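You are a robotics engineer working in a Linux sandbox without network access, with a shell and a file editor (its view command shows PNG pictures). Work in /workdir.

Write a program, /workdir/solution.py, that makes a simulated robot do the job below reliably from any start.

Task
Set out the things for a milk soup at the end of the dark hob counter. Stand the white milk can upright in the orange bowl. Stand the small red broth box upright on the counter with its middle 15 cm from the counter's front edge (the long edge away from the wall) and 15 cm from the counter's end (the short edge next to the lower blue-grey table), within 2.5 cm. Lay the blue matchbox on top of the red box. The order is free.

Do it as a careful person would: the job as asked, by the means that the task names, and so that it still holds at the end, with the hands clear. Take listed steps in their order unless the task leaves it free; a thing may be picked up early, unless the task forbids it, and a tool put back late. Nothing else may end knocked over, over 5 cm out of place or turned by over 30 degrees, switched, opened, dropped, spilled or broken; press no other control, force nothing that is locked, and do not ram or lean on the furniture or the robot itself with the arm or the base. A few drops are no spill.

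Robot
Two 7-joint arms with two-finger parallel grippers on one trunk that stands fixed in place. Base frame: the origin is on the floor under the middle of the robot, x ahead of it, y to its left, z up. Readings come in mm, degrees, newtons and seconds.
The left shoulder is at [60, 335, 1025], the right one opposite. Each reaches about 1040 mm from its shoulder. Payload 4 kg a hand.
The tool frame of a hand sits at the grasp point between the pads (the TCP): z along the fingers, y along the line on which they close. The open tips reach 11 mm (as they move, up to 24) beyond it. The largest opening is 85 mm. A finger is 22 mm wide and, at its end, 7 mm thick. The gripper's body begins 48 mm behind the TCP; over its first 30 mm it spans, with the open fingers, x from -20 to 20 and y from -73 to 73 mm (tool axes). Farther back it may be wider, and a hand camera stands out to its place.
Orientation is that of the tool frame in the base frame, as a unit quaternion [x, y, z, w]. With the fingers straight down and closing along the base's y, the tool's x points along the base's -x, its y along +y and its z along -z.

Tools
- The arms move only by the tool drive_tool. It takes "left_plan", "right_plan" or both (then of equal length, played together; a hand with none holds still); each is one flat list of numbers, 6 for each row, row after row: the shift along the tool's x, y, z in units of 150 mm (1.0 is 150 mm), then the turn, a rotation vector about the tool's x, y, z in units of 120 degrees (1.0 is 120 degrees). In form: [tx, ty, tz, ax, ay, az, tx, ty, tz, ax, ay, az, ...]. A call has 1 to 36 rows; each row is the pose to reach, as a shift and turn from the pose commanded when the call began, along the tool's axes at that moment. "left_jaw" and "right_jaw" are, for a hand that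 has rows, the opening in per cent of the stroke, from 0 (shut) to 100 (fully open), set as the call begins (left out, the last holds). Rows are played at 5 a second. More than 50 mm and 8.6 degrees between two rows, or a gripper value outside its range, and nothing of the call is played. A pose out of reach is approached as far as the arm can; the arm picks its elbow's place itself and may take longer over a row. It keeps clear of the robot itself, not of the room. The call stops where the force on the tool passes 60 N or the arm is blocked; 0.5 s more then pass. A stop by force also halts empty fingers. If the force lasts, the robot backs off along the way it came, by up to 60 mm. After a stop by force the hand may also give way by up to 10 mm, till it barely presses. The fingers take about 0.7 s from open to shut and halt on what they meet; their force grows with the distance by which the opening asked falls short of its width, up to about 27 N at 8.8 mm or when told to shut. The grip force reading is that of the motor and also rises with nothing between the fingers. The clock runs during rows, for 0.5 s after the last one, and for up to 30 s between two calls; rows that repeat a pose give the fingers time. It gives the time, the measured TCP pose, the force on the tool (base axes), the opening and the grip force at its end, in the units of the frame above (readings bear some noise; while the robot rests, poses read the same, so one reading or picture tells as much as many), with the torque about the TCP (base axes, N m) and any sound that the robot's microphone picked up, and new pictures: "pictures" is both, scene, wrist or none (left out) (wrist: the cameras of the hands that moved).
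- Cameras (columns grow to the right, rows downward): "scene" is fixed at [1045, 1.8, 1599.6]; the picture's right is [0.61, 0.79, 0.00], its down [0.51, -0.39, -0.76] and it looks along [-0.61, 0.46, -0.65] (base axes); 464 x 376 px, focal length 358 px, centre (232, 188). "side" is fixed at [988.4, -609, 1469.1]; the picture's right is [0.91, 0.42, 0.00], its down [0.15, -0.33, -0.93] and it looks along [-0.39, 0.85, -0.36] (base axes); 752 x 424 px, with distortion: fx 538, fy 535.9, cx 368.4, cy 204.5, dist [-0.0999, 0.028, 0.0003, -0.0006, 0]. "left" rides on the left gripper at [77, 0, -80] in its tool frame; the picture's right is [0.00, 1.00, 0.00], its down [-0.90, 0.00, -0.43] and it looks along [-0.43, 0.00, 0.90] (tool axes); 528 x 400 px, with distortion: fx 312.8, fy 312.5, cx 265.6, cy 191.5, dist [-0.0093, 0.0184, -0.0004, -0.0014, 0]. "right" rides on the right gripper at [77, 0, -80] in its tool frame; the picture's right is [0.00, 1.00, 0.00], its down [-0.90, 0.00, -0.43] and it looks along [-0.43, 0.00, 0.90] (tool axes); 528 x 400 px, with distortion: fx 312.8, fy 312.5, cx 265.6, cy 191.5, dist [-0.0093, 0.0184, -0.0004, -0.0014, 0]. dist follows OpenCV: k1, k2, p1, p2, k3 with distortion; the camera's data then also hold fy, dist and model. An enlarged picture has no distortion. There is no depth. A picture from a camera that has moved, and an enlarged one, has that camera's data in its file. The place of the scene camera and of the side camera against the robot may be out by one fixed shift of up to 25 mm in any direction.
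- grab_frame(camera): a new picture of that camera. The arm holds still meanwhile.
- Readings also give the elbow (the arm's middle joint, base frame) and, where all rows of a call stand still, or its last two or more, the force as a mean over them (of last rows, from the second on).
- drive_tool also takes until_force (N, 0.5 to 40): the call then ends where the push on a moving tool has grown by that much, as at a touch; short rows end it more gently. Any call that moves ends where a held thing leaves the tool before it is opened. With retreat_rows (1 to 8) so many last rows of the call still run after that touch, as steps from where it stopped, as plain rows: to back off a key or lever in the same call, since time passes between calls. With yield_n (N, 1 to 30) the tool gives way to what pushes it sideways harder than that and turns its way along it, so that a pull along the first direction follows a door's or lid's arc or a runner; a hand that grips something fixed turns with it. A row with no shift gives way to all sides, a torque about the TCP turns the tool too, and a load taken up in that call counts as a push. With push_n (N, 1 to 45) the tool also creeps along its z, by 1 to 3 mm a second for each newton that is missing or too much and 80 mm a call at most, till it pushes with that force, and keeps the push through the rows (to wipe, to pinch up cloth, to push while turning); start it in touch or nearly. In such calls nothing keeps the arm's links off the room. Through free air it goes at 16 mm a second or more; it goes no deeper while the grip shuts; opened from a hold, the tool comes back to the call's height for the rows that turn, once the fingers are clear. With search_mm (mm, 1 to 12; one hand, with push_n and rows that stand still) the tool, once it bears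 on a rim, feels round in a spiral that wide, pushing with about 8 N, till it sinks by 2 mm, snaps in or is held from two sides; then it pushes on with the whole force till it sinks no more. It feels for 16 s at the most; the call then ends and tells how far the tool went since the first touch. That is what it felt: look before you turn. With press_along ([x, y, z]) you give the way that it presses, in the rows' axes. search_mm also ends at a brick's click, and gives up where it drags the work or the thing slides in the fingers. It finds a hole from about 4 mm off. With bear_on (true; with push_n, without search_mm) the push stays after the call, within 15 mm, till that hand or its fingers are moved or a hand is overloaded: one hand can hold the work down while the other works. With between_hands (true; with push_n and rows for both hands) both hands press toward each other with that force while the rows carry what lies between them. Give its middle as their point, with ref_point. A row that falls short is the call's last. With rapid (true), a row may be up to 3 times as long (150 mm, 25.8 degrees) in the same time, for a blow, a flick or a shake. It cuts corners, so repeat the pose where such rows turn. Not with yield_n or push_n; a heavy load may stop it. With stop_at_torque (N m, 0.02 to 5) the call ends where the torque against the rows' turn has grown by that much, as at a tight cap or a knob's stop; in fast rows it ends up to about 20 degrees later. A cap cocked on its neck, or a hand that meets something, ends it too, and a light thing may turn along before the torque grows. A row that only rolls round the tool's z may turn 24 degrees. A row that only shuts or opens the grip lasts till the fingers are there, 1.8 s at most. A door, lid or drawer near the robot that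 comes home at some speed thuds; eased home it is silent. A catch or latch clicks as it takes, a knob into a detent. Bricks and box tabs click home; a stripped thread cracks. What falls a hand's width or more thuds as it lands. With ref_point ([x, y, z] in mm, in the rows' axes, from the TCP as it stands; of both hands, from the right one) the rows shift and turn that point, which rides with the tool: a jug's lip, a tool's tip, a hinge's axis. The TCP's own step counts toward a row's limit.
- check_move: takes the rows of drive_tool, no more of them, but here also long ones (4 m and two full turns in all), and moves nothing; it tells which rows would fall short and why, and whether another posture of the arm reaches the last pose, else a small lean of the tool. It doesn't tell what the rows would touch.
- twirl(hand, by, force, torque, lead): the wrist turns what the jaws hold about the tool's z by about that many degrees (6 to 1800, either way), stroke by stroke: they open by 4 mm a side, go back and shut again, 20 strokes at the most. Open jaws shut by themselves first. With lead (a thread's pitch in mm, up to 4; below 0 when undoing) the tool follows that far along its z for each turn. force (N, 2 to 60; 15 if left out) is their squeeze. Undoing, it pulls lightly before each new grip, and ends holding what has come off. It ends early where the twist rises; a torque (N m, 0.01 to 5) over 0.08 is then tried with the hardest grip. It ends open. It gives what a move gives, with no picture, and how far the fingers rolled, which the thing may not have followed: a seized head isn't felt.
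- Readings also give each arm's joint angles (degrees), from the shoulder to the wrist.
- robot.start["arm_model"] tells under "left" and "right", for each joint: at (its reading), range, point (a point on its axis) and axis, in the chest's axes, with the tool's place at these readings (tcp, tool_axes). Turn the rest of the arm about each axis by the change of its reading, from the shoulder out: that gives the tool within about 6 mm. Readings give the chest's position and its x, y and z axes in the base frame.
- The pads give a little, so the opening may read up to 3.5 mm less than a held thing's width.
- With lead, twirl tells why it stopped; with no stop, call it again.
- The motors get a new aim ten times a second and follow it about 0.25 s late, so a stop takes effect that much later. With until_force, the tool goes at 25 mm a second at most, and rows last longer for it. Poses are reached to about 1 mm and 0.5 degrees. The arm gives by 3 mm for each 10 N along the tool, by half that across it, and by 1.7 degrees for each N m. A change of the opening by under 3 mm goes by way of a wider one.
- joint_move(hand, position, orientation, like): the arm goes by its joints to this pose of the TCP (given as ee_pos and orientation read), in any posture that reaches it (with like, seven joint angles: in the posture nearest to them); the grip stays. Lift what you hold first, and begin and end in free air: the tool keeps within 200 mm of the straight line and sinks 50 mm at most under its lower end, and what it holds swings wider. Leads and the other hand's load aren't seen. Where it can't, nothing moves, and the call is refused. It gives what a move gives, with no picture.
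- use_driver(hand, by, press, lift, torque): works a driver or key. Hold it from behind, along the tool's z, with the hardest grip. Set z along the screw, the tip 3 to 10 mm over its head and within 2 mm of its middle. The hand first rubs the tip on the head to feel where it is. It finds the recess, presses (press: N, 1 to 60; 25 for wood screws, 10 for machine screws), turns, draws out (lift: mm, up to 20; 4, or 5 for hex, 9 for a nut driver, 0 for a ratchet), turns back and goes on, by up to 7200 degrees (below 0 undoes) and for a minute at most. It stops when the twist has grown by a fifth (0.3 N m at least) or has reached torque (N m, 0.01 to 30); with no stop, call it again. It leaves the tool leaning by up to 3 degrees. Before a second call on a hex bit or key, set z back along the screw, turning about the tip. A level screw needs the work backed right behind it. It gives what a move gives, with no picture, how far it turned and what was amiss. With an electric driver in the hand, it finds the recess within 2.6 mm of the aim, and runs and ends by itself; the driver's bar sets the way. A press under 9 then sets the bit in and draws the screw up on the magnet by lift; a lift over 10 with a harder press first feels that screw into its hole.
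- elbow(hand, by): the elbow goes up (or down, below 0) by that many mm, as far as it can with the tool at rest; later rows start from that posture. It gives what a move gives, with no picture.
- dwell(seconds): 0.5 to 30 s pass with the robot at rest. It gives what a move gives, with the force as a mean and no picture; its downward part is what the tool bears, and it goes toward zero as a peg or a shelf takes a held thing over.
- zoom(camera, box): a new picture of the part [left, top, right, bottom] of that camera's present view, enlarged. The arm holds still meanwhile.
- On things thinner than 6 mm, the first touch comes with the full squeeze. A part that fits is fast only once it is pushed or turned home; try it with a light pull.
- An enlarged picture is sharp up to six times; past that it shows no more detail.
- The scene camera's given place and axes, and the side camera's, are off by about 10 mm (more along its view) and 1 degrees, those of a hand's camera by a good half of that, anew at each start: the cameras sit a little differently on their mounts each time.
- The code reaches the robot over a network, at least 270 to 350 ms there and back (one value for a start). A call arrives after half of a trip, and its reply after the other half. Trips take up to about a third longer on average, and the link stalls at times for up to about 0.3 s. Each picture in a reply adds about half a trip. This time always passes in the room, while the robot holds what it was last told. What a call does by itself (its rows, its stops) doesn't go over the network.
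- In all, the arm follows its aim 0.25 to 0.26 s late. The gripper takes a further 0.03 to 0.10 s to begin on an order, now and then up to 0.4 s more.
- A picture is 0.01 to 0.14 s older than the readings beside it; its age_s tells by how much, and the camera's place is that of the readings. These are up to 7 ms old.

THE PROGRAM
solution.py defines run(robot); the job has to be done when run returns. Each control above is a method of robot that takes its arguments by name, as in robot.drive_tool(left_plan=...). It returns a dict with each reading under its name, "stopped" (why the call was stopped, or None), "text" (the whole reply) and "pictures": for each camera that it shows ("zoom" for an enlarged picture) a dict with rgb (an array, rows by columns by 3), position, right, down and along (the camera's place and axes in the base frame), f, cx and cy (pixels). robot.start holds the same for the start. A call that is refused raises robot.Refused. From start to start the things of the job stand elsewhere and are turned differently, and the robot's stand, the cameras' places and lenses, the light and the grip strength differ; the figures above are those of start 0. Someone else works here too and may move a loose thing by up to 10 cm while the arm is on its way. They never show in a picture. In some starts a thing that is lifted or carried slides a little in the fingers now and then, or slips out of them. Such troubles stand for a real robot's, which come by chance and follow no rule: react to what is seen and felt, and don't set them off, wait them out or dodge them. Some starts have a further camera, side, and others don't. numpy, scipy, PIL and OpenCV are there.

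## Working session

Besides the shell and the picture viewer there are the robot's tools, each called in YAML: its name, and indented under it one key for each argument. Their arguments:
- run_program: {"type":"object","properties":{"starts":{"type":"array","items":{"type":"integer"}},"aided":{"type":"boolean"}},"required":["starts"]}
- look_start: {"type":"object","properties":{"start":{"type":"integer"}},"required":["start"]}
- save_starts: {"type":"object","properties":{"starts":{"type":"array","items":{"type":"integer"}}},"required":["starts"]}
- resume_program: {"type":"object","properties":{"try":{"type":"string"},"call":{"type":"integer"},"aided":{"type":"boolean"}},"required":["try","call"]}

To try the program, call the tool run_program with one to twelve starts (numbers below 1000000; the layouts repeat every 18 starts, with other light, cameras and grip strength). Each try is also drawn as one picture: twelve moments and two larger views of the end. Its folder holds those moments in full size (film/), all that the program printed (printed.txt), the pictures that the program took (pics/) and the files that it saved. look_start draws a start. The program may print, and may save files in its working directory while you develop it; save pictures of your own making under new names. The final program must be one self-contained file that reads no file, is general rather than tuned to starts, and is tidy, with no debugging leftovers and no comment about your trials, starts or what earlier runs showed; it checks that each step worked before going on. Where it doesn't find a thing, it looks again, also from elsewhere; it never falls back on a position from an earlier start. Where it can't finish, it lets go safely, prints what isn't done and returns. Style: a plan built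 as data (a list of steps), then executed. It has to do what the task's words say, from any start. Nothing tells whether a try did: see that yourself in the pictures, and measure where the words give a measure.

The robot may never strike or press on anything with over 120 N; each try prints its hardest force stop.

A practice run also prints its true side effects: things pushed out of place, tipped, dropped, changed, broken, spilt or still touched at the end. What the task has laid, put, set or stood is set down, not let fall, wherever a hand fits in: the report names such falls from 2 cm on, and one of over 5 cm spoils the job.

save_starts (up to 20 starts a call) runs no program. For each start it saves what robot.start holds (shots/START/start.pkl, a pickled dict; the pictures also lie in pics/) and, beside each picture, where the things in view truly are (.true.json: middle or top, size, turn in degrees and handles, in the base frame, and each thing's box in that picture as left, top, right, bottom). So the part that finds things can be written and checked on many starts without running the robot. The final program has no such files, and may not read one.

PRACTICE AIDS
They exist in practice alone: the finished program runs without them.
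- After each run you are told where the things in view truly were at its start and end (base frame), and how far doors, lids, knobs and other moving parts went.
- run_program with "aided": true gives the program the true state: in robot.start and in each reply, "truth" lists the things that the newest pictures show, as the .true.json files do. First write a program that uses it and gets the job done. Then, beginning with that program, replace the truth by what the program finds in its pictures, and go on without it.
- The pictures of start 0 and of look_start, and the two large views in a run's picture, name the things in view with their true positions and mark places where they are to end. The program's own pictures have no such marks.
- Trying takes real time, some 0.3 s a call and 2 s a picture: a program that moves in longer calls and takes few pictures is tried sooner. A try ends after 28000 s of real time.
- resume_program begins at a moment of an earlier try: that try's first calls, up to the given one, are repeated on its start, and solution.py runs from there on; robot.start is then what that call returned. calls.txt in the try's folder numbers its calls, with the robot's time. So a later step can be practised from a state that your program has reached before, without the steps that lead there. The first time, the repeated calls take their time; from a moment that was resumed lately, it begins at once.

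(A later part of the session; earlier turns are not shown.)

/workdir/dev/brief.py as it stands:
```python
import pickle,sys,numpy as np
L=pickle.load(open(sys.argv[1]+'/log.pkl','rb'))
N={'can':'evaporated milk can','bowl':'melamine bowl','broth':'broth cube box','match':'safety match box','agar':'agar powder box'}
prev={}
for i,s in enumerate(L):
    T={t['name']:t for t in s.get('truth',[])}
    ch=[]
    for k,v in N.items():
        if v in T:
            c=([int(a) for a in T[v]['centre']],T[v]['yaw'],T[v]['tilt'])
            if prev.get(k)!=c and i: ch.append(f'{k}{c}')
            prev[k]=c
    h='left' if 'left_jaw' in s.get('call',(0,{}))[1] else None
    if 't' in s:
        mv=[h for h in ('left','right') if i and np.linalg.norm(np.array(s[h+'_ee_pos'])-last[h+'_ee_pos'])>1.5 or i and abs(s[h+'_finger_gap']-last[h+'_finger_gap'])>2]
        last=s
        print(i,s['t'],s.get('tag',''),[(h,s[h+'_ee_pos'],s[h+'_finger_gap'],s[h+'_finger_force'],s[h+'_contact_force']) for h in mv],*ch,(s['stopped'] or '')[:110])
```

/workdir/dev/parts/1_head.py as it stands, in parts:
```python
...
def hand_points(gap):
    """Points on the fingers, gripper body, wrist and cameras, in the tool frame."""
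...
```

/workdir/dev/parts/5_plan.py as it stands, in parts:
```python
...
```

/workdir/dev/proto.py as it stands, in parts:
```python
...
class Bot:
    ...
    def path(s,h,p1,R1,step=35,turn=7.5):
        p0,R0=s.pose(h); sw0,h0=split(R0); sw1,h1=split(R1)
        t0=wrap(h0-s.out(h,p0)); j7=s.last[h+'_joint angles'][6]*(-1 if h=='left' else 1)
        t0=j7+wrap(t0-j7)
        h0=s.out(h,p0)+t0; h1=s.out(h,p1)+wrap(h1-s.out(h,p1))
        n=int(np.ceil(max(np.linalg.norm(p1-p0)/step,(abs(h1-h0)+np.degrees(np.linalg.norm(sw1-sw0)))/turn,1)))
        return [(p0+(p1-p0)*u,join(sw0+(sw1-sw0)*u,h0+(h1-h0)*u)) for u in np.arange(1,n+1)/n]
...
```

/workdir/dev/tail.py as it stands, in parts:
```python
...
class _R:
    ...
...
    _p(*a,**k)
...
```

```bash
                if fit.match > 0.55 and fit.seen > 0.7:
                    if name not in self.things or length(place(fit.pose) - place(self.things[name])) > 8:
                        self.things[name] = fit.pose


# ---------------------------------------------------------------- choosing how to hold and move

Grips = namedtuple("Grips", "tool width cost")  # tool: the tool's pose in the thing's frame
Move = namedtuple("Move", "hand tool width goal")


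def opening_for(width):
    return int(min(width + 18, STROKE))


def hover(tools):
    """The pose from which the fingers go in, and to which they back out."""
    return shift(UP * 35) @ tools @ shift(-UP * 50)


@lru_cache
def grips(name):
    """All ways to hold a thing with the palm clear of it, each with a cost for being less secure."""
    half = half_size(name)
    found = []
    if name == "can":
        sides, twins = [np.eye(4)], turn("z", range(0, 360, 15))
        offsets = [(along, 0, 3) for along in range(-32, 33, 4)]
    else:
        sides, twins = [np.eye(4), turn("z", 90), turn("x", 90)], None
        offsets = itertools.product([0], range(-18, 19, 9), np.arange(0, 38, 1.5))
    along, aside, back = np.transpose(list(offsets))
    for side in sides:
        width = int(2 * half @ np.abs(side[:3, 1]).round())
        pitches = turn("y", np.arange(0, 360, 7.5 if name == "can" else 10))[:, None]
        tools = (shift(UP * along[:, None]) @ side @ pitches @ shift(np.c_[aside, 0 * aside, -back])).reshape(-1, 4, 4)
        palm = np.vstack([block((-20, -30, -52), (20, 30, -48), 10), block((58, -18, -90), (108, 18, -70), 19)])
        pad = block((-11, 0, -24), (11, 0, 9), 3) + UP * finger_advance(width)
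        if name == "can":
            cost = np.abs(np.tile(along, len(pitches))) / 10
        else:
            cover = ramp(distance_to(name, np.eye(4), carried(tools, pad)), 1.5, -1.5).mean(1)
            lever = np.abs(np.tile(aside, len(pitches)))
            cost = np.where(cover > 0.15, 0.8 / (cover + 0.01) + lever / 7 + width / 20, np.inf)
        usable = np.isfinite(cost) & (distance_to(name, np.eye(4), carried(tools, palm)).min(1) > 5)
        for twin in twins if name == "can" else side @ turn("z", (0, 180)) @ side.T:
            found.append((twin @ tools[usable], np.full(usable.sum(), width), cost[usable]))
    return Grips(*(np.concatenate(column) for column in zip(*found)))


class Planner:
    """Chooses poses and paths that the arms reach and that keep clear of everything."""

    def __init__(self, arms, kitchen):
        self.arms, self.kitchen = arms, kitchen

    def look_pose(self, hand, body, target, distance, slant, roll):
        """The easiest tool pose from which the hand's camera sees a target beyond the fingers."""
        outward = bearing(target - self.arms.shoulders[hand])
        swerve, more_slant, farther = np.transpose(list(itertools.product(
            (0, -20, 20, -45, 45), (0, -10, 10, 20, 30, 40), (0, 40, 90))))
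        sights = shift(target) @ turn("z", outward + swerve) @ turn("y", -slant - more_slant) @ FINGERS_DOWN
        eyes = sights @ shift(-UP * (distance + farther)[:, None]) @ turn("z", 90 + roll) @ turn("x", -12)
        tools = eyes @ np.linalg.inv(self.arms.eyes[hand])
        points = carried(tools, body)
        clear = (points[..., 2].min(1) > self.kitchen.level + SAFE_HEIGHT - 10) & (self.kitchen.wall_room(points) > 25)
        costs = self.arms.strain(hand, tools) + np.abs(swerve) / 20 + np.abs(more_slant) / 8 + farther / 30
        costs = np.where(clear, costs, np.inf)
        return costs.min(), tools[costs.argmin()]

    def route(self, hand, goal, body, load=None):
        """A path to a goal: over all things when empty, low and around them with a load."""
        line, kitchen = self.arms.line(hand, goal), self.kitchen
        floor = kitchen.level + (CARRY_HEIGHT if load else SAFE_HEIGHT)
        bow = np.outer(np.sin(np.linspace(0, np.pi, len(line))), unit(np.cross(UP, line[-1, :3] - line[0, :3])))
        options = []
        for detour in (0, -60, 60, -120, 120, -180, 180):
            path = line + np.c_[bow * detour, np.zeros((len(line), 4))]
            points = carried(from_state(path), body)
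            lifts = np.maximum(floor - points[..., 2].min(1), 0)
            tight = np.ones(len(path), bool)
            while tight.any():
                tight[tight] = kitchen.room(points[tight] + UP * lifts[tight, None, None], load) < CARRY_MARGIN
                lifts += 10 * tight
            lifts = ndimage.maximum_filter1d(lifts, 3)
            path[:, 2] += lifts
            cost = abs(detour) / 8 + lifts.mean() + 3 * self.arms.strain(hand, from_state(path)).max()
            cost += 10 * max(0, 10 - kitchen.wall_room(points).min())
            if load:
                cost += 3 * max(0, 70 - seen_from(kitchen.counter, path[:, :3])[:, :2].min())
            options.append((cost, path))
            if cost < 10:
                break
        return np.vstack([line[:1], min(options, key=lambda option: option[0])[1], line[-1:]])

    def reach_costs(self, hand, pose, holds):
        """Per grip: how hard it is for this hand to hold a thing in this pose."""
        costs = np.full(len(holds.cost), np.inf)
        rise = pose[2] @ holds.tool
        tilt = np.degrees(np.arccos(np.clip(-rise[:, 2], -1, 1)))
        tips = rise[:, 3] + rise[:, 2] * (11 + finger_advance(holds.width)) - 11 * np.abs(rise[:, 0])
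        fit = (np.abs(rise[:, 1]) < 0.1) & (tilt < 81) & (rise[:, 0] > -0.55) & (tips > self.kitchen.level + 2.5)
        if fit.any():
            tools = pose @ holds.tool[fit]
            strain = np.maximum(self.arms.strain(hand, tools), self.arms.strain(hand, hover(tools)))
            costs[fit] = np.where(strain < OUT_OF_REACH, strain + tilt[fit] / 35 - np.minimum(rise[fit, 0], 0), np.inf)
        return costs

    def crowding(self, name, tool, width):
        """A cost for how near the hand comes to anything else as it goes in and shuts."""
        points = np.vstack([carried(tool, hand_points(width)),
                            *carried(np.linspace(tool, hover(tool), 4), hand_points(opening_for(width)))])
        room = min(self.kitchen.room(points, name), self.kitchen.wall_room(points))
        if room < 2 or points[:, 2].min() < self.kitchen.level + 2:
            return np.inf
        return 10 * ramp(room, 14, 2) ** 2

    def best_move(self, name, goals, hand_costs, goal_costs=0, holds=None):
        """The best hand, grip and goal to bring a thing to one of the goals; `holds` if it is held."""
        start, held, hands = self.kitchen.things[name], holds is not None, list(hand_costs)
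        holds = holds if held else grips(name)
        picks = np.array([hand_costs[hand] + holds.cost + (0 if held else self.reach_costs(hand, start, holds))
                          for hand in hands])
        usable = np.isfinite(picks).any(0)
        holds = Grips(*(column[usable] for column in holds))
        costs = np.array([[self.reach_costs(hand, goal, holds) for hand in hands] for goal in goals]) + picks[:, usable]
        costs += np.reshape(goal_costs, (-1, 1, 1))

        @lru_cache(None)
        def crowding(goal, grip):
            return self.crowding(name, (start if goal is None else goals[goal]) @ holds.tool[grip], holds.width[grip])

        best, least = None, np.inf
        for index in np.argsort(costs, axis=None):
            goal, hand, grip = np.unravel_index(index, costs.shape)
            cost = costs[goal, hand, grip]
            if cost >= least or crowding.cache_info().currsize > (600 if best else 4000):
                break
            cost += 0 if held else crowding(None, grip)
            if cost < least and cost + crowding(goal, grip) < least:
                least = cost + crowding(goal, grip)
                best = Move(hands[hand], holds.tool[grip], holds.width[grip], goals[goal])
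        return best

    def move_by_stage(self, name, goals, hand_costs):
        """A move to a free place from which the goals can be reached with another grip."""
        holds, stages = grips(name), self.kitchen.free_places(name)
        onward = np.full(len(stages), np.inf)
        for hand in hand_costs:
            finish = holds.cost + np.min([self.reach_costs(hand, goal, holds) for goal in goals], 0)
            some = Grips(*(column[np.isfinite(finish)] for column in holds))
            costs = [self.reach_costs(hand, stage, some) + finish[np.isfinite(finish)] for stage in stages]
            onward = np.minimum(onward, np.min(costs, 1, initial=np.inf))
        return self.best_move(name, stages, hand_costs, onward)
EOF
cat > dev/parts/6_job.py <<'EOF'


# ---------------------------------------------------------------- the steps

Load = namedtuple("Load", "name hand tool width origin")


class Job:
    """Each step of the plan is a method that returns once its result has been seen to hold."""

    def __init__(self, robot):
        self.arms, self.kitchen = Arms(robot), Kitchen()
        self.planner = Planner(self.arms, self.kitchen)
        self.hands, self.out = list(HANDS), list(HANDS)  # fit for work; not parked
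        self.load = None
        self.set_by_hand = set()
        self.corner_views, self.calibration_views = [], []
        self.lifts = 0

    # ---- getting about

    def body(self, hand):
        """Points on a hand and its load, in the tool frame."""
        if not self.load:
            return hand_points(int(STROKE))
        thing = carried(np.linalg.inv(self.load.tool), skin(self.load.name))
        return np.vstack([hand_points(self.load.width), thing])

    def travel(self, hand, goal, opening=None):
        for other in self.out[:]:
            if other != hand:
                self.park(other)
        self.out = [hand]
        path = self.planner.route(hand, goal, self.body(hand), self.load and self.load.name)
        self.arms.drive(hand, path, 20 if self.load else 38, opening=opening, settle=3)
        if self.load:
            self.check_load()

    def park(self, hand):
        outward = shift(self.arms.shoulders[hand]) @ turn("z", 35 * SIDE[hand])
        goal = outward @ shift((380, 0, 155)) @ turn("y", -5) @ FINGERS_DOWN
        self.arms.drive(hand, self.planner.route(hand, goal, self.body(hand)), 38)
        self.out.remove(hand)

    def clear_hands(self):
        for hand in self.out[:]:
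            self.park(hand)

    def hand_costs(self):
        """The hands that may be used now; the one at work is preferred."""
        hands = [self.load.hand] if self.load else self.hands
        return {hand: 0.0 if hand in self.out else 1.5 for hand in hands}

    # ---- looking

    def look(self, target, distance=280, slant=20, roll=0, hands=None):
        """A hand camera's view of a point, or None if no hand can get one."""
        options = []
        for hand, extra in (hands or self.hand_costs()).items():
            cost, tool = self.planner.look_pose(hand, self.body(hand), target, distance, slant, roll)
            options.append((cost + extra, hand, tool))
        cost, hand, tool = min(options, key=lambda option: option[0])
        if cost >= OUT_OF_REACH:
            return None
        self.travel(hand, tool, None if self.load else STROKE)
        return self.arms.view(hand)

    def spot_from_afar(self, views, name):
        """Where the fixed cameras seem to show a thing, the likeliest place first."""
        middle = self.kitchen.counter_places([340], [250])[0] if name == "can" else None
        fits = [self.kitchen.find_in(view, name, middle, reach=300) for view in views]
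        return [fit for fit in sorted(fits, key=lambda f: -f.score) if fit.match > 0.2]

    def leads(self, name):
        """Places to look for a thing, each with the way to look."""
        known = [place(self.kitchen.things[name])] if name in self.kitchen.things else []
        for point in known:
            yield point, {}
        if not self.load:
            self.clear_hands()
        for fit in self.spot_from_afar([self.arms.view(camera) for camera in self.arms.fixed_cameras], name):
            yield place(fit.pose), {}
        for point in known:
            yield point, {"distance": 380, "slant": 0, "roll": 60}
        for point in self.kitchen.counter_places((140, 340, 540), (110, 350)):
            yield point, {"distance": 400, "slant": 5}

    def locate(self, name):
        """Measures a thing's pose from close by, searching for it if it has gone."""
        for point, way in self.leads(name):
            for _ in range(3):
                view = self.look(point, **way)
                fit = self.kitchen.find_in(view, name, point, reach=200 if way else 100) if view else NOT_FOUND
                if fit.match < GOOD_MATCH:
                    break
                self.kitchen.things[name] = fit.pose
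                self.kitchen.notice_changes(view, (name, self.load and self.load.name))
                if not way and length(place(fit.pose) - point) < 40:
                    return view
                point, way = place(fit.pose), {}
        raise Setback(f"the {KINDS[name].label} was not found")

    def find_things(self):
        """Rough places of the coloured things and of the counter, from the fixed cameras."""
        kitchen = self.kitchen
        views = [self.arms.view(camera) for camera in self.arms.fixed_cameras]
        for name in (name for name in KINDS if KINDS[name].colour):
            for fit in self.spot_from_afar(views, name)[:1]:
                kitchen.things[name] = resting(name, shift(place(fit.pose)), kitchen.level)
        if not kitchen.things:
            views = [self.look(np.array([600, y, kitchen.level]), 420, 10) for y in (-200, 100, 400)]
            views = [view for view in views if view]
            for view in views:
                kitchen.notice_changes(view, ())
        if not kitchen.things:
            raise Setback("none of the things is in view")
        kitchen.counter, _ = best_corner(views, kitchen.level, kitchen.things)

    def find_corner(self):
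        """Looks down at the counter's corner until both of its edges are plain to see."""
        kitchen = self.kitchen
        for roll in (0, 50, -50, 0):
            aimed_at = kitchen.counter
            for point, distance in zip(carried(aimed_at, np.array([[40, 50, 0], [130, 150, 0]])), (400, 350)):
                view = self.look(point, distance, 0, roll)
                self.corner_views += [view] if view else []
            kitchen.counter, support = best_corner(self.corner_views, kitchen.level, kitchen.things)
            if min(support) > 0.4 and apart(aimed_at, kitchen.counter)[0] < 70:
                return
        raise Setback("the counter's corner was not found")

    def calibrate(self):
        """Sees the things from several sides to learn how the hand cameras sit and the counter's height."""
        kitchen = self.kitchen
        self.calibration_views += [self.locate(name) for name in LANDMARKS]
        for hand in sorted(HANDS, key=lambda hand: hand not in self.out):
            for name, *way in CALIBRATION_LOOKS:
                view = name in kitchen.things and self.look(place(kitchen.things[name]), *way, hands={hand: 0})
                if view:
                    kitchen.notice_changes(view, ())
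                    self.calibration_views.append(view)
        for _ in range(2):
            seen = [sighting for view in self.calibration_views for sighting in sightings(view, kitchen.things)]
            if len(seen) < 8:
                raise Setback("too few clear views to calibrate the cameras")
            mounts, kitchen.level, places, misses = adjust(seen, kitchen.level)
            self.arms.mounts.update(mounts)
            for name, pose in kitchen.things.items():
                offset = np.r_[places.get(name, pose[:2, 3]) - pose[:2, 3], 0]
                kitchen.things[name] = resting(name, shift(offset) @ pose, kitchen.level)
        agreeing = [sighting[0] for sighting, miss in zip(seen, misses) if miss < 2.5]
        hands = [hand for hand in HANDS if len({view for view in agreeing if view.camera == hand}) >= 5]
        if not hands:
            raise Setback("the views from the hand cameras do not agree")
        self.hands = hands
        kitchen.counter, _ = best_corner(self.corner_views, kitchen.level, kitchen.things)

    # ---- handling

    def check_load(self):
        name, hand, tool, width, _ = self.load
        self.kitchen.things[name] = self.arms.pose(hand) @ np.linalg.inv(tool)
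        if abs(self.arms.gap(hand) - width) > 6:
            raise Setback(f"the {KINDS[name].label} slipped")

    def sag(self):
        """How far the load has slid down between the fingers."""
        view, pose = self.arms.view(self.load.hand), self.kitchen.things[self.load.name]
        drops = -UP * np.arange(-8.0, 45.0)[:, None]
        return pose[2, 3] - best_nearby(view, self.load.name, pose, view.depth_map({}), 2, drops, NO_TURN).pose[2, 3]

    def pick(self, name, move):
        kitchen, arms, hand = self.kitchen, self.arms, move.hand
        origin, label = kitchen.things[name], KINDS[name].label
        grasp = origin @ move.tool
        self.travel(hand, hover(grasp), opening_for(move.width))
        if not kitchen.still_there(arms.view(hand), name):
            raise Setback(f"the {label} has moved")
        if arms.move(hand, grasp, 5, touch=6):
            raise Setback(f"the fingers met something on the way to the {label}")
        if not kitchen.still_there(arms.view(hand), name):
            raise Setback(f"the {label} has moved")
        arms.set_jaws(hand, 0)
        if abs(arms.gap(hand) - move.width) > 4:
            arms.set_jaws(hand, opening_for(move.width))
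            raise Setback(f"the fingers did not get hold of the {label}")
        self.load = Load(name, hand, move.tool, move.width, origin)
        self.set_by_hand.discard(name)
        self.lifts += 1
        ways = UP * CARRY_HEIGHT + grid(FLAT, 20, 10)
        room = np.minimum(kitchen.room(carried(shift(ways) @ grasp, self.body(hand)), name), 4)
        if kitchen.rests_on(name, "bowl", 40):
            ways, room = ways[:1] * UP, 0
        arms.move(hand, shift(ways[np.argmax(room - length(ways) / 10)]) @ arms.pose(hand), 8)
        self.check_load()
        if self.sag() > 21:
            raise Setback(f"the {label} slid in the fingers")

    def bring_over(self, goal):
        """Carries the load to straight above a goal, just high enough to be clear of everything."""
        name, hand, tool, _, _ = self.load
        lifts = shift(UP * np.arange(CARRY_HEIGHT, 200, 5)[:, None]) @ goal @ tool
        clear = self.kitchen.room(carried(lifts, self.body(hand)), name) > CARRY_MARGIN
        self.travel(hand, lifts[clear.argmax()])

    def lower(self, goal):
        """Lowers the load until it bears on something; gives how far above the goal that was."""
        hand, end = self.load.hand, goal @ self.load.tool
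        for height, step in ((10, 4.5), (-9, 1.5)):
            touched = self.arms.move(hand, shift(UP * height) @ end, step, touch=3, settle=0)
            self.check_load()
            if touched:
                return self.arms.pose(hand)[2, 3] - end[2, 3]
        raise Setback(f"nothing took the weight of the {KINDS[self.load.name].label}")

    def let_go(self, goal):
        name, hand, _, width, _ = self.load
        self.load, self.kitchen.things[name] = None, goal
        self.arms.set_jaws(hand, opening_for(width))
        self.arms.move(hand, hover(self.arms.pose(hand)), 12, settle=0)

    def transfer(self, name, move, where=None):
        """Picks a thing up and sets it down at the move's goal, following its carrier if that moves."""
        kitchen, carrier = self.kitchen, where if where in KINDS else None
        before = self.spot_from_afar([self.arms.view("scene")], carrier) if carrier else []
        self.pick(name, move)
        for _ in range(4):
            self.bring_over(move.goal)
            if not carrier:
                break
            after = self.spot_from_afar([self.arms.view("scene")], carrier)
            shifted = any(new.match > 0.45 and apart(old.pose, new.pose)[0] > 30 for old in before for new in after)
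            if not shifted and kitchen.still_there(self.arms.view(move.hand), carrier):
                break
            before = after
            self.locate(carrier)
            holds = Grips(move.tool[None], np.array([move.width]), np.zeros(1))
            move = self.planner.best_move(name, kitchen.goals(name, where), self.hand_costs(), holds=holds)
            if not move:
                raise Setback(f"the {KINDS[carrier].label} is out of reach with this grip")
        early = self.lower(move.goal)
        if early > 14 and early - self.sag() > 14:
            raise Setback(f"the {KINDS[name].label} met something {early:.0f} mm too high")
        self.let_go(move.goal)
        self.set_by_hand.add(name)

    def put(self, name, where):
        """Brings a thing to its place, by way of a free spot if no single grip will do."""
        kitchen, planner = self.kitchen, self.planner
        for _ in range(5):
            if where in KINDS:
                self.locate(where)
            self.locate(name)
            if name in self.set_by_hand and kitchen.in_place(name, where):
                return
            if name == "broth" and (kitchen.rests_on("match", "broth", 45) or kitchen.rests_on("match", "spot", 75)):
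                self.locate("match")
                what, move = ("match", None), planner.best_move("match", kitchen.free_places("match"), self.hand_costs())
            else:
                goals = kitchen.goals(name, where)
                what, move = (name, where), planner.best_move(name, goals, self.hand_costs())
                if not move:
                    what, move = (name, None), planner.move_by_stage(name, goals, self.hand_costs())
            if not move:
                raise Setback(f"there is no safe way to take the {KINDS[what[0]].label}")
            self.transfer(what[0], move, what[1])
        raise Setback(f"the {KINDS[name].label} does not stay in its place")

    def recover(self):
        """Puts a load back where it came from, or notes that it fell, and lifts the hand clear."""
        if self.load and self.arms.gap(self.load.hand) < 10:
            name, hand = self.load.name, self.load.hand
            self.load = None
            below = shift(place(self.arms.pose(hand))) @ attitude(self.kitchen.things[name])
            self.kitchen.things[name] = resting(name, below, self.kitchen.level)
        if self.load:
            origin = self.load.origin
            try:
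                self.bring_over(origin)
                self.lower(origin)
            except Setback as trouble:
                print("While putting it back:", trouble)
            self.let_go(origin)
        for hand in self.out:
            tool = self.arms.pose(hand)
            lack = self.kitchen.level + SAFE_HEIGHT - carried(tool, hand_points(self.arms.gap(hand)))[:, 2].min()
            if lack > 0:
                self.arms.move(hand, shift(UP * lack) @ tool, 12)

    def attempt(self, step, *arguments):
        """Does one step, starting it afresh after a setback; tells whether it worked."""
        for number in range(TRIES):
            try:
                if number:
                    self.recover()
                getattr(self, step)(*arguments)
                return True
            except Setback as trouble:
                print(f"Setback in {' '.join((step, *arguments))}: {trouble}")
        try:
            self.recover()
        except Setback as trouble:
            print("While letting go:", trouble)
        return False


def run(robot):
    job = Job(robot)
    undone = list(TASK)
    if all(job.attempt(*step) for step in PREPARATION):
        for _ in range(ROUNDS):  # a round in which nothing is lifted is the final check
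            lifts, undone = job.lifts, []
            for step in TASK:
                waits = any(step[2] == earlier[1] for earlier in undone)
                if waits or not job.attempt(*step):
                    undone.append(step)
            if job.lifts == lifts:
                break
    undone += [step for step in FINISH if not job.attempt(*step)]
    for step in undone:
        print("Not done:", *step)
    if not undone:
        print("Done: the can stands in the bowl, the broth box on its spot and the matchbox lies on top.")
EOF
python - <<'EOF'
p='dev/parts/1_head.py'; s=open(p).read()
a=s.index("PLAN = ["); b=s.index("# size: length")
s=s[:a]+'''# The plan: each step is a method of Job with its arguments.
PREPARATION = [("clear_hands",), ("find_things",), ("find_corner",), ("calibrate",)]
TASK = [("put", "can", "bowl"), ("put", "broth", "spot"), ("put", "match", "broth")]
FINISH = [("clear_hands",)]
TRIES, ROUNDS = 6, 3
TOLERANCE = {"bowl": 7.0, "spot": 12.0, "broth": 9.0}

LANDMARKS = ("bowl", "broth", "match")
CALIBRATION_LOOKS = [  # thing, distance, slant from the vertical, roll
    ("bowl", 380, 0, -65), ("agar", 340, 25, 0), ("broth", 270, 0, -70),
    ("match", 360, 35, 0), ("match", 260, 0, 70), ("bowl", 300, 5, 65),
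]

'''+s[b:]
s=s.replace('''HOB_HEIGHT = 50.0
''','''HOB_HEIGHT = 50.0
TABLE_CLUTTER = 115.0  # how far the things on the lower table may rise above the counter
SAFE_HEIGHT = 135.0  # an empty hand travels this high, over all things wherever they stand
CARRY_HEIGHT, CARRY_MARGIN = 22.0, 26.0  # a load travels this far over the counter and from things
''')
s=s.replace('''HANDS = ("left", "right")
''','''HANDS = ("left", "right")
SIDE = {"left": 1, "right": -1}
''').replace('''STROKE = 85.0
''','''STROKE = 85.0
OUT_OF_REACH = 25.0
''')
s=s.replace('''        distance = np.maximum(distance, flank)
''','''        hollow = np.minimum(-flank - 7, height - half[2] + 25)
        distance = np.maximum(distance, np.maximum(flank, hollow))
''').replace('"""Signed distance from points to a thing, with the bowl taken as solid."""','"""Signed distance from points to a thing; of the bowl only the upper part counts as hollow."""')
s=s.replace('''    return swing(np.asarray(degrees, float)[..., None] * axis)''','''    return swing(np.asarray(degrees, float)[..., None] * axis)''')
open(p,'w').write(s)

p='dev/parts/2_vision.py'; s=open(p).read()
s=s.replace('''FLAT = np.eye(3)[:2]
''','''FLAT = np.eye(3)[:2]
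ZERO, NO_TURN = np.zeros((1, 3)), np.eye(4)[None]


def camera_pose(picture):
    pose = shift(picture["position"])
    pose[:3, :3] = np.transpose([picture[axis] for axis in ("right", "down", "along")])
    return pose
''')
s=s.replace('''        self.given = shift(picture["position"])
        self.given[:3, :3] = np.transpose([picture[k] for k in ("right", "down", "along")])
''','''        self.given = camera_pose(picture)
''')
a=s.index("def refine("); b=s.index("def patches(")
s=s[:a]+'''def refine(view, name, pose, depth_map, coarsest=4):
    """Slides and turns a thing on its level until its outline fits best."""
    spins = KINDS[name].foot and abs(pose[2, 2]) > 0.99
    angles = np.zeros(1) if spins else np.degrees(np.arange(-2, 3) / 2 / half_size(name).max())
    for grain in (g for g in (8, 4, 2, 1, 0.5) if g <= coarsest):
        for _ in range(4):
            fit = best_nearby(view, name, pose, depth_map, grain,
                              grid(FLAT, grain, grain / 2), turn("z", angles * grain))
            settled = np.allclose(fit.pose, pose)
            pose = fit.pose
            if settled:
                break
    return fit


'''+s[b:]
s=s.replace("np.eye(4)[None])\n                 for seed","NO_TURN)\n                 for seed")
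s=s.replace('''    return sorted(found, key=lambda f: -f.score)

''','''    return found


def right_way_up(view, pose):
    """A toppled broth box's pose, turned so that its white strip is at the left end of its face."""
    facing = np.sign(seen_from(pose, place(view.pose))[1])
    strip = block((26, 15, -15), (31, 15, 15), 3) * (facing, facing, 1)
    left, right = (view.sample(view.cue("broth"), view.project(carried(pose, points))[0][None])[..., 0].mean()
                   for points in (strip, strip * (-1, 1, 1)))
    return pose if left >= right else pose @ turn("x", 180)


def sightings(view, things):
    """For each thing that a view shows whole: (view, name, height over the counter, pixel) of its middle."""
    found = []
    for name, pose in things.items():
        others = {other: where for other, where in things.items() if other != name}
        fit = refine(view, name, pose, view.depth_map(others), 8)
        if fit.seen > 0.85 and fit.match > GOOD_MATCH:
            rim = half_size(name)[2] if name == "bowl" else 0
            found.append((view, name, half_height(name, pose) + rim, view.project(place(fit.pose) + UP * rim)[0]))
    return found

''')
s=s.replace('''    A sighting is (view, landmark, height over the counter, pixel). Gives also each one's miss in mm.
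''','''    Gives also each sighting's miss in mm.
''')
s=s.replace("def adjust(sightings, worktop)","def adjust(seen, worktop)").replace("in sightings}","in seen}").replace("in sightings})","in seen})").replace("in sightings:","in seen:")
s=s.replace('''    spread = np.ravel([[6] * 3 + [0.6] * 3 if c in HANDS else [18] * 3 + [1.0] * 3 for c in cameras])
''','''    spread = np.tile([6, 6, 6, 0.6, 0.6, 0.6], len(cameras))
''').replace('''        noise = np.array([0.7 if view.camera in HANDS else 2.0 for view, *_ in sightings])
        miss = misses(x) / noise[:, None]
''','''        miss = misses(x) / 0.7
''')
open(p,'w').write(s)

p='dev/parts/3_corner.py'; s=open(p).read()
s=s.replace("def best_corner(edge_maps, level, things):","def best_corner(views, level, things):").replace("total = sum(edge_maps)","total = sum(edge_map(view, level, things) for view in views)")
open(p,'w').write(s)
EOF
cat > dev/tail.py <<'EOF'


# ---- dev tail
import pickle as _pk, sys as _sys, time as _tm, traceback as _tb
_run=run; _LOG=[]; _T={}; _J=[]
_N={'evaporated milk can':'can','melamine bowl':'bowl','broth cube box':'broth','safety match box':'match','agar powder box':'agar'}
np.set_printoptions(precision=1,suppress=True,linewidth=200)
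def _d(*a): print(*a,file=_out,flush=True)
class _R:
    def __init__(s,r): s.r=r; s.start=r.start; s.Refused=r.Refused; s.note(r.start,'start',{})
    def note(s,r,n,k):
        for t in r.get('truth') or []:
            if t['name'] in _N: _T[_N[t['name']]]=t
        r['call']=(n,{a:b for a,b in k.items() if 'plan' not in a}); r['stack']=[f.name for f in _tb.extract_stack()][-9:-2]
        if _J: j=_J[0]; r['belief']=dict(things=dict(j.kitchen.things),level=j.kitchen.level,counter=j.kitchen.counter,mounts=dict(j.arms.mounts))
        _LOG.append(r)
    def __getattr__(s,n):
        def f(**k):
            r=getattr(s.r,n)(**k); s.note(r,n,k); return r
        return f
def _err(j,n):
    if n not in j.kitchen.things: return 'none'
    p=j.kitchen.things[n]
    if n not in _T: return '%s up%.1f'%(place(p),p[2,2])
    return 'err %s up%.1f/%d'%(place(p)-_T[n]['centre'],p[2,2],_T[n]['tilt'])
def _wrap(cls,name,show):
    f=getattr(cls,name)
    def g(self,*a,**k):
        t=_tm.process_time(); r=f(self,*a,**k); j=_J[0]
        _d('#%d t%.0f'%(len(_LOG)-1,j.arms.readings['t']),name,show(j,r,*a,**k),'cpu%.1f'%(_tm.process_time()-t)); return r
    setattr(cls,name,g)
def _corner(j):
    top=[t for t in _LOG[0].get('truth') or [] if 'end top' in t['name']]
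    if not top: return place(j.kitchen.counter)
    E=np.linalg.inv(shift(top[0]['top'])@turn('z',top[0]['yaw']+180)@shift((-290,-230,0)))@j.kitchen.counter
    return 'corner err %s %.1f'%(place(E),bearing(E[:,0]))
def _mv(j,r,name,*a,**k):
    if not r: return name+' None'
    P=j.kitchen.things[name]@r.tool; Q=r.goal@r.tool; ti=lambda T:np.degrees(np.arctan2(T[2,0],-T[2,2]))
    return '%s %s w%d tilt %.0f>%.0f off %s strain %.1f %.1f crowd %.1f %.1f'%(name,r.hand,r.width,ti(P),ti(Q),place(r.tool),j.arms.strain(r.hand,P),j.arms.strain(r.hand,Q),j.planner.crowding(name,P,r.width),j.planner.crowding(name,Q,r.width))
_wrap(Job,'locate',lambda j,r,n:(n,r.camera,_err(j,n)))
_wrap(Job,'find_things',lambda j,r:([(n,_err(j,n)) for n in j.kitchen.things],_corner(j)))
_wrap(Job,'find_corner',lambda j,r:(len(j.corner_views),_corner(j)))
_wrap(Job,'calibrate',lambda j,r:(j.hands,len(j.calibration_views),j.arms.mounts,[(n,_err(j,n)) for n in j.kitchen.things],_corner(j)))
_wrap(Job,'sag',lambda j,r:'%.0f'%r)
_wrap(Job,'lower',lambda j,r,g:'%.1f'%r)
_wrap(Job,'recover',lambda j,r:'')
_wrap(Planner,'best_move',_mv)
_init=Job.__init__
def _i(self,r): _init(self,r); _J.append(self)
Job.__init__=_i
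_p=print
def print(*a,**k):
    if 'file' not in k: _p('!!#%d'%(len(_LOG)-1),*a,file=_out,flush=True); a=[str(x)[:150] for x in a]
    _p(*a,**k)
#HOOK
def run(robot):
    global _out; _out=open('out.txt','w')
    try: _run(_R(robot))
    except Exception: _d(_tb.format_exc()); raise
    finally: _pk.dump(_LOG,open('log.pkl','wb'))
EOF
cat > dev/build.sh <<'EOF'
#!/bin/bash
cd /workdir; cat dev/parts/[1-6]_*.py > solution.py; [ "$1" = dev ] && cat dev/tail.py >> solution.py
[ -n "$2" ] && python - "$2" <<'PY'
import sys; s=open('solution.py').read(); open('solution.py','w').write(s.replace('#HOOK',open(sys.argv[1]).read()))
PY
python -c "import ast;ast.parse(open('/workdir/solution.py').read())"; wc -l solution.py
EOF
chmod +x dev/build.sh; dev/build.sh dev
python - <<'EOF'
import pickle,time,sys; sys.path.insert(0,'/workdir')
from solution import *
s=pickle.load(open('shots/1/start.pkl','rb')); print([k for k in s if k!='pictures'], s.get('chest position'))
for n in ('can','broth','match'):
    t=time.time(); g=grips(n); print(n,len(g.cost),time.time()-t)
print(len(hand_points(85)))
EOF
```

```text
1280 solution.pyTraceback (most recent call last):
  File "<stdin>", line 3, in <module>
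  File "/workdir/solution.py", line 1273, in print
    if 'file' not in k: _p('!!#%d'%(len(_LOG)-1),*a,file=_out,flush=True); a=[str(x)[:150] for x in a]
                                                         ^^^^
NameError: name '_out' is not defined
```

```bash
cd /workdir; wc -l dev/parts/*; cat dev/parts/[1-6]_*.py > dev/sol.py; python - <<'EOF'
import pickle,time,sys; sys.path.insert(0,'/workdir/dev')
from sol import *
s=pickle.load(open('shots/1/start.pkl','rb')); print([k for k in s if k!='pictures'], s.get('chest position'))
for n in ('can','broth','match'):
    t=time.time(); g=grips(n); print(n,len(g.cost),time.time()-t)
print(len(hand_points(85)))
EOF
```

```text
  232 dev/parts/1_head.py
  231 dev/parts/2_vision.py
   59 dev/parts/3_corner.py
  115 dev/parts/4_arms.py
  259 dev/parts/5_plan.py
  323 dev/parts/6_job.py
 1219 total
['stopped', 'text', 't', 'left_ee_pos', 'left_orientation', 'left_contact_force', 'left_ft_torque', 'left_finger_gap', 'left_finger_force', 'left_joint angles', 'left_elbow', 'right_ee_pos', 'right_orientation', 'right_contact_force', 'right_ft_torque', 'right_finger_gap', 'right_finger_force', 'right_joint angles', 'right_elbow', 'chest position', 'chest axes', 'arm_model'] [0.0, 0.2, 1024.6]
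can 8256 0.013330221176147461
broth 24292 0.31407880783081055
match 20052 0.28127384185791016
714
```

run_program:
  starts: [1]
  aided: true

```text
start 1: the program ran to its end; ended at 310 s after 118 calls; force stops 0; side effects: none; picture: runs/006_start1/film.png
truly, at the start (base frame, mm): evaporated milk can middle [723.0, -200.0, 950.0], turned 150.0 degrees; melamine bowl middle [855.0, -43.0, 931.0], turned 102.0 degrees; broth cube box middle [744.0, 89.0, 925.0], turned -180.0 degrees; hob counter end top top [620.0, -20.0, 900.0], turned -180.0 degrees; safety match box middle [626.0, 109.0, 908.0], turned -71.0 degrees; utensil caddy middle [430.0, -620.0, 790.0], turned -180.0 degrees; far hob right knob middle [570.0, 542.0, 917.0], turned to 0.0 degrees (shut 0.0, open 160.0)
truly, at the end (base frame, mm): evaporated milk can middle [855.0, -40.0, 954.0], turned 166.0 degrees; melamine bowl middle [855.0, -41.0, 931.0], turned 102.0 degrees; broth cube box middle [482.0, -101.0, 925.0], turned 135.0 degrees; hob counter end top top [620.0, -20.0, 900.0], turned -180.0 degrees; safety match box middle [484.0, -100.0, 958.0], turned -45.0 degrees; far hob right knob middle [570.0, 542.0, 917.0], turned to 0.0 degrees (shut 0.0, open 160.0); far hob left knob middle [570.0, 638.0, 917.0], turned to 0.0 degrees (shut 0.0, open 160.0); utensil caddy middle [430.0, -620.0, 790.0], turned -180.0 degrees
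truly, parts that move: far hob right knob turns from 0 (shut) to 160 (open) degrees: 0 at the start, 0 to 0 on the way, 0 at the end; far hob left knob turns from 0 (shut) to 160 (open) degrees: 0 at the start, 0 to 0 on the way, 0 at the end
Done: the can stands in the bowl, the broth box on its spot and the matchbox lies on top.
```

```bash
cd /workdir; cat $(ls -d runs/*/ | tail -1)/out.txt
```

```text
#5 t15 find_things ([('bowl', 'err [8.8 1.3 0. ] up1.0/0'), ('broth', 'err [3.6 0.6 0. ] up1.0/0'), ('match', 'err [-0.5 -0.1  0. ] up1.0/0'), ('agar', '[893.2 104.7 950. ] up1.0')], 'corner err [-12.5  14.5   0. ] 0.0') cpu3.2
#9 t26 find_corner (2, 'corner err [ 8.5 -0.5  0. ] 0.0') cpu2.2
#11 t32 locate ('bowl', 'right', 'err [ 6.8 -0.5  0. ] up1.0/0') cpu1.0
#13 t37 locate ('broth', 'right', 'err [7.1 1.4 0. ] up1.0/0') cpu0.9
#15 t41 locate ('match', 'right', 'err [6.8 2.  0. ] up1.0/0') cpu0.9
#40 t114 calibrate (['left', 'right'], 15, {'left': array([-3.2, -0.5,  8.9,  0.6,  0.4,  0.1]), 'right': array([-2.7,  2.8,  7.1, -0.3, -0. ,  0.2])}, [('bowl', 'err [ 1.   0.5 -2. ] up1.0/0'), ('broth', 'err [ 0.6  1.  -2. ] up1.0/0'), ('match', 'err [ 0.4  0.8 -2. ] up1.0/0'), ('agar', 'err [ 1.3  1.2 -2. ] up1.0/0')], 'corner err [ 2.5 -0.5 -2. ] 0.0') cpu21.1
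#42 t126 locate ('bowl', 'left', 'err [ 0.7  1.3 -2. ] up1.0/0') cpu0.8
#49 t147 locate ('can', 'left', 'err [ 1.5  0.  -2. ] up1.0/0') cpu5.8
#49 t147 best_move can left w74 tilt 52>52 off [-1.2  2.1 25.8] strain 0.0 0.4 crowd 0.0 0.0 cpu0.3
#57 t164 sag -2 cpu0.0
#62 t178 lower 0.7 cpu0.0
#66 t186 locate ('bowl', 'left', 'err [ 0.2  1.3 -2. ] up1.0/0') cpu0.8
#68 t190 locate ('can', 'left', 'err [ 0.2  0.5 -2. ] up1.0/0') cpu1.5
#70 t195 locate ('broth', 'left', 'err [ 0.6  0.7 -2. ] up1.0/0') cpu1.1
#70 t195 best_move broth left w30 tilt 20>20 off [-1.5  0.   4.2] strain 0.0 0.0 crowd 0.0 0.0 cpu0.4
#77 t212 sag 10 cpu0.0
#80 t223 lower 0.4 cpu0.0
#84 t231 locate ('broth', 'left', 'err [ 1.   1.5 -2. ] up1.0/0') cpu0.9
#86 t235 locate ('broth', 'left', 'err [ 1.   1.5 -2. ] up1.0/0') cpu0.9
#88 t239 locate ('match', 'left', 'err [ 0.7  0.8 -2. ] up1.0/0') cpu0.7
#88 t239 best_move match left w36 tilt 10>10 off [ 4.4  0.  25.1] strain 0.1 0.0 crowd 0.0 2.1 cpu0.4
#96 t258 sag 0 cpu0.0
#101 t270 lower 4.6 cpu0.0
#105 t278 locate ('broth', 'left', 'err [ 0.5  1.8 -2. ] up1.0/0') cpu0.9
#107 t281 locate ('match', 'left', 'err [ 0.5  1.  -2. ] up1.0/0') cpu1.0
#109 t287 locate ('bowl', 'left', 'err [ 0.2  1.5 -2. ] up1.0/0') cpu0.7
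#111 t290 locate ('can', 'left', 'err [-0.   0.8 -2. ] up1.0/0') cpu1.4
#113 t296 locate ('broth', 'left', 'err [-1.2  0.5 -2. ] up1.0/0') cpu0.9
#115 t300 locate ('broth', 'left', 'err [ 2.   3.2 -2. ] up1.0/0') cpu0.9
#117 t303 locate ('match', 'left', 'err [ 0.5  1.2 -2. ] up1.0/0') cpu0.9
!!#118 Done: the can stands in the bowl, the broth box on its spot and the matchbox lies on top.
```

```bash
cd /workdir; ls runs | tail -3; python dev/brief.py runs/006_start1 | sed -n '40,200p' | cut -c1-210 | tail -32
```

```text
005_start8
005_start9
006_start1
73 206.1  [('left', [743.3, 89.6, 927.2], 48.4, 0.0, [0.8, 0.4, 0.4])] 
75 209.5  [('left', [743.3, 89.6, 927.4], 29.4, 31.8, [0.0, 0.2, 1.1])] broth([744, 90, 925], 180.0, 0) 
76 212.0  [('left', [742.8, 88.7, 949.0], 29.4, 31.5, [0.2, 0.2, -0.5])] broth([744, 89, 947], 180.0, 0) 
78 218.0  [('left', [481.3, -98.1, 950.3], 29.4, 32.1, [-0.2, -0.4, -1.3])] broth([482, -99, 948], 135.0, 0) 
79 220.0  [('left', [481.3, -99.2, 936.4], 29.4, 31.4, [-0.7, 0.4, 0.1])] broth([482, -100, 934], 135.0, 0) 
80 223.1  [('left', [481.9, -99.9, 927.6], 29.4, 32.1, [0.4, 0.2, 0.5])] broth([482, -101, 925], 135.0, 0) stopped in row 11 (left hand): the force on the tool changed by as much as was asked; the commanded pos
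81 225.5  [('left', [481.9, -99.9, 927.6], 48.6, 0.1, [-0.2, 0.0, 0.2])] 
82 228.3  [('left', [470.3, -87.7, 1010.5], 48.6, 0.0, [0.8, 0.2, 0.4])] 
83 231.2  [('left', [401.7, -16.0, 1076.2], 85.4, 0.0, [0.3, -0.1, -0.2])] 
85 234.8  [('left', [403.4, -16.1, 1077.1], 85.4, 0.0, [-0.4, -0.1, -0.1])] 
87 239.3  [('left', [519.1, 153.4, 1060.2], 85.4, 0.0, [-0.3, -0.1, 0.1])] 
90 246.2  [('left', [622.7, 122.5, 1015.6], 54.1, 0.1, [-0.2, -0.3, 0.9])] 
92 252.4  [('left', [625.3, 114.3, 930.2], 54.1, 0.0, [-0.2, -0.5, -0.3])] 
94 255.6  [('left', [625.3, 114.2, 930.5], 35.5, 31.9, [0.2, -0.1, -0.2])] match([627, 109, 908], -70.0, 0) 
95 258.0  [('left', [624.9, 114.3, 952.7], 35.5, 32.0, [0.2, 0.3, 0.2])] match([627, 110, 930], -70.0, 0) 
97 263.4  [('left', [478.8, -96.5, 1007.6], 35.5, 31.0, [0.5, 0.8, -1.6])] match([482, -100, 980], -46.0, 2) 
100 266.9  [('left', [480.7, -96.4, 991.1], 35.5, 32.0, [-0.3, 0.5, -0.8])] match([484, -100, 964], -45.0, 1) 
101 269.5  [('left', [480.7, -96.4, 985.7], 35.5, 31.7, [-0.7, -0.3, 0.8])] match([485, -100, 958], -45.0, 1) stopped in row 9 (left hand): the force on the tool changed by as much as was asked; the commanded p
102 271.7  [('left', [480.8, -96.5, 985.7], 53.9, 0.0, [-0.5, 0.7, -0.6])] match([484, -100, 958], -45.0, 0) 
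103 274.8  [('left', [474.4, -89.8, 1070.0], 53.9, 0.0, [-0.1, -0.1, 0.6])] 
104 277.6  [('left', [402.9, -15.7, 1076.8], 85.0, 0.0, [0.6, -0.3, -0.9])] 
106 281.2  [('left', [403.3, -15.6, 1109.9], 85.0, 0.1, [-0.4, -0.3, -0.4])] 
108 286.7  [('left', [750.8, 8.9, 1083.3], 85.0, 0.0, [-0.7, 0.6, 0.7])] 
110 290.2  [('left', [729.1, 21.6, 1083.0], 85.0, 0.1, [-0.2, 0.6, 0.3])] 
112 295.9  [('left', [402.7, -14.4, 1077.0], 85.0, 0.0, [-0.2, 0.2, -0.2])] 
114 299.5  [('left', [401.5, -17.2, 1076.9], 85.0, 0.2, [-0.5, 1.0, 0.6])] 
116 303.0  [('left', [404.2, -15.7, 1110.0], 85.0, 0.0, [-0.2, 0.3, -0.1])] 
118 309.4  [('left', [367.5, 553.6, 1180.0], 85.0, 0.0, [0.5, 0.4, 0.1])] 
```

View /workdir/runs/006_start1/film.png

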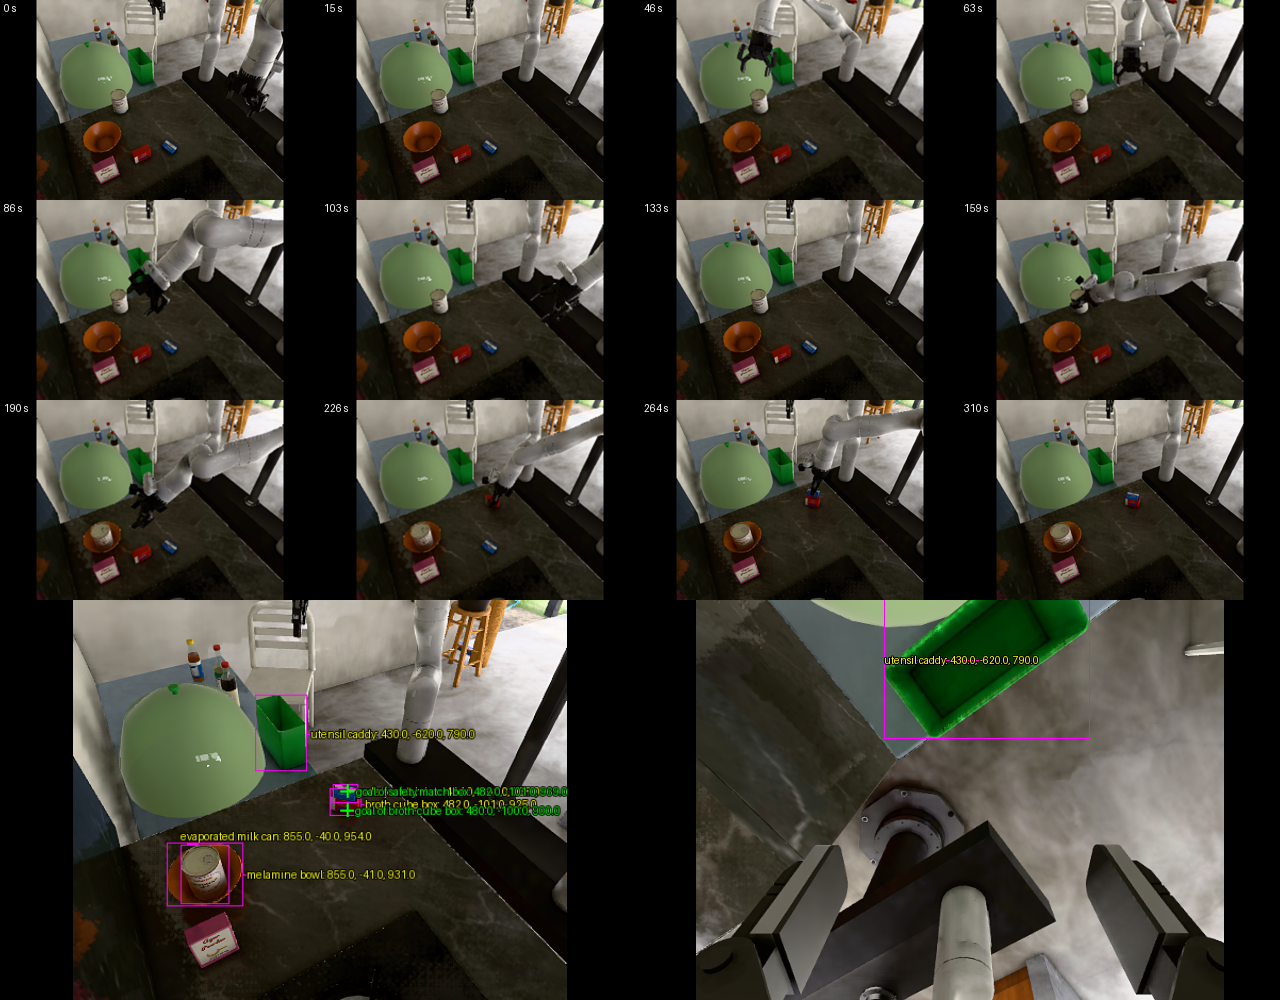

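run_program:
  starts: [0,2,3,4,7,8,12,13]
  aided: true

```text
start 0: the simulator could not run this start; take another

start 2: the simulator could not run this start; take another

start 3: the simulator could not run this start; take another

start 4: the simulator could not run this start; take another

start 7: the simulator could not run this start; take another

start 8: the program ran to its end; ended at 1548 s after 492 calls; force stops 0; side effects: none; picture: runs/007_start8/film.png
truly, at the start (base frame, mm): evaporated milk can middle [784.0, -198.0, 950.0], turned -153.0 degrees; melamine bowl middle [681.0, -50.0, 931.0], turned 180.0 degrees; broth cube box middle [677.0, 74.0, 925.0], turned 180.0 degrees; hob counter end top top [670.0, -20.0, 900.0], turned 180.0 degrees; safety match box middle [458.0, 93.0, 908.0], turned -170.0 degrees
truly, at the end (base frame, mm): evaporated milk can middle [681.0, -49.0, 954.0], turned -141.0 degrees; melamine bowl middle [681.0, -50.0, 931.0], turned 180.0 degrees; broth cube box middle [637.0, 64.0, 925.0], turned 165.0 degrees; hob counter end top top [670.0, -20.0, 900.0], turned 180.0 degrees; safety match box middle [458.0, 93.0, 908.0], turned -170.0 degrees; far hob right knob middle [620.0, 541.0, 917.0], turned to 0.0 degrees (shut 0.0, open 160.0); far hob left knob middle [620.0, 638.0, 917.0], turned to 0.0 degrees (shut 0.0, open 160.0); utensil caddy middle [480.0, -620.0, 790.0], turned 180.0 degrees
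truly, parts that move: far hob right knob turns from 0 (shut) to 160 (open) degrees: 0 at the start, 0 to 0 on the way, 0 at the end; far hob left knob turns from 0 (shut) to 160 (open) degrees: 0 at the start, 0 to 0 on the way, 0 at the end
Setback in put can bowl: the right hand was stopped: stopped in row 13 (right hand): the held thing left the tool; the commanded pose is now the measu
Setback in put can bowl: the white milk can has moved
Setback in put can bowl: the white milk can slid in the fingers
Setback in put can bowl: the white milk can slid in the fingers
Setback in put can bowl: the white milk can slid in the fingers
Setback in put can bowl: the white milk can slid in the fingers
Setback in put broth spot: nothing took the weight of the red broth box
Setback in put broth spot: nothing took the weight of the red broth box
Setback in put broth spot: nothing took the weight of the red broth box
Setback in put broth spot: nothing took the weight of the red broth box
Setback in put broth spot: nothing took the weight of the red broth box
Setback in put broth spot: nothing took the weight of the red broth box
Setback in put broth spot: nothing took the weight of the red broth box
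Setback in put broth spot: nothing took the weight of the red broth box
Setback in put broth spot: nothing took the weight of the red broth box
Setback in put broth spot: nothing took the weight of the red broth box
Setback in put broth spot: nothing took the weight of the red broth box
Setback in put broth spot: nothing took the weight of the red broth box
Setback in put broth spot: nothing took the weight of the red broth box
Setback in put broth spot: nothing took the weight of the red broth box
Setback in put broth spot: nothing took the weight of the red broth box
Setback in put broth spot: nothing took the weight of the red broth box
Setback in put broth spot: nothing took the weight of the red broth box
Setback in put broth spot: nothing took the weight of the red broth box
Not done: put broth spot
Not done: put match broth

start 12: the simulator could not run this start; take another

start 13: the simulator could not run this start; take another
```

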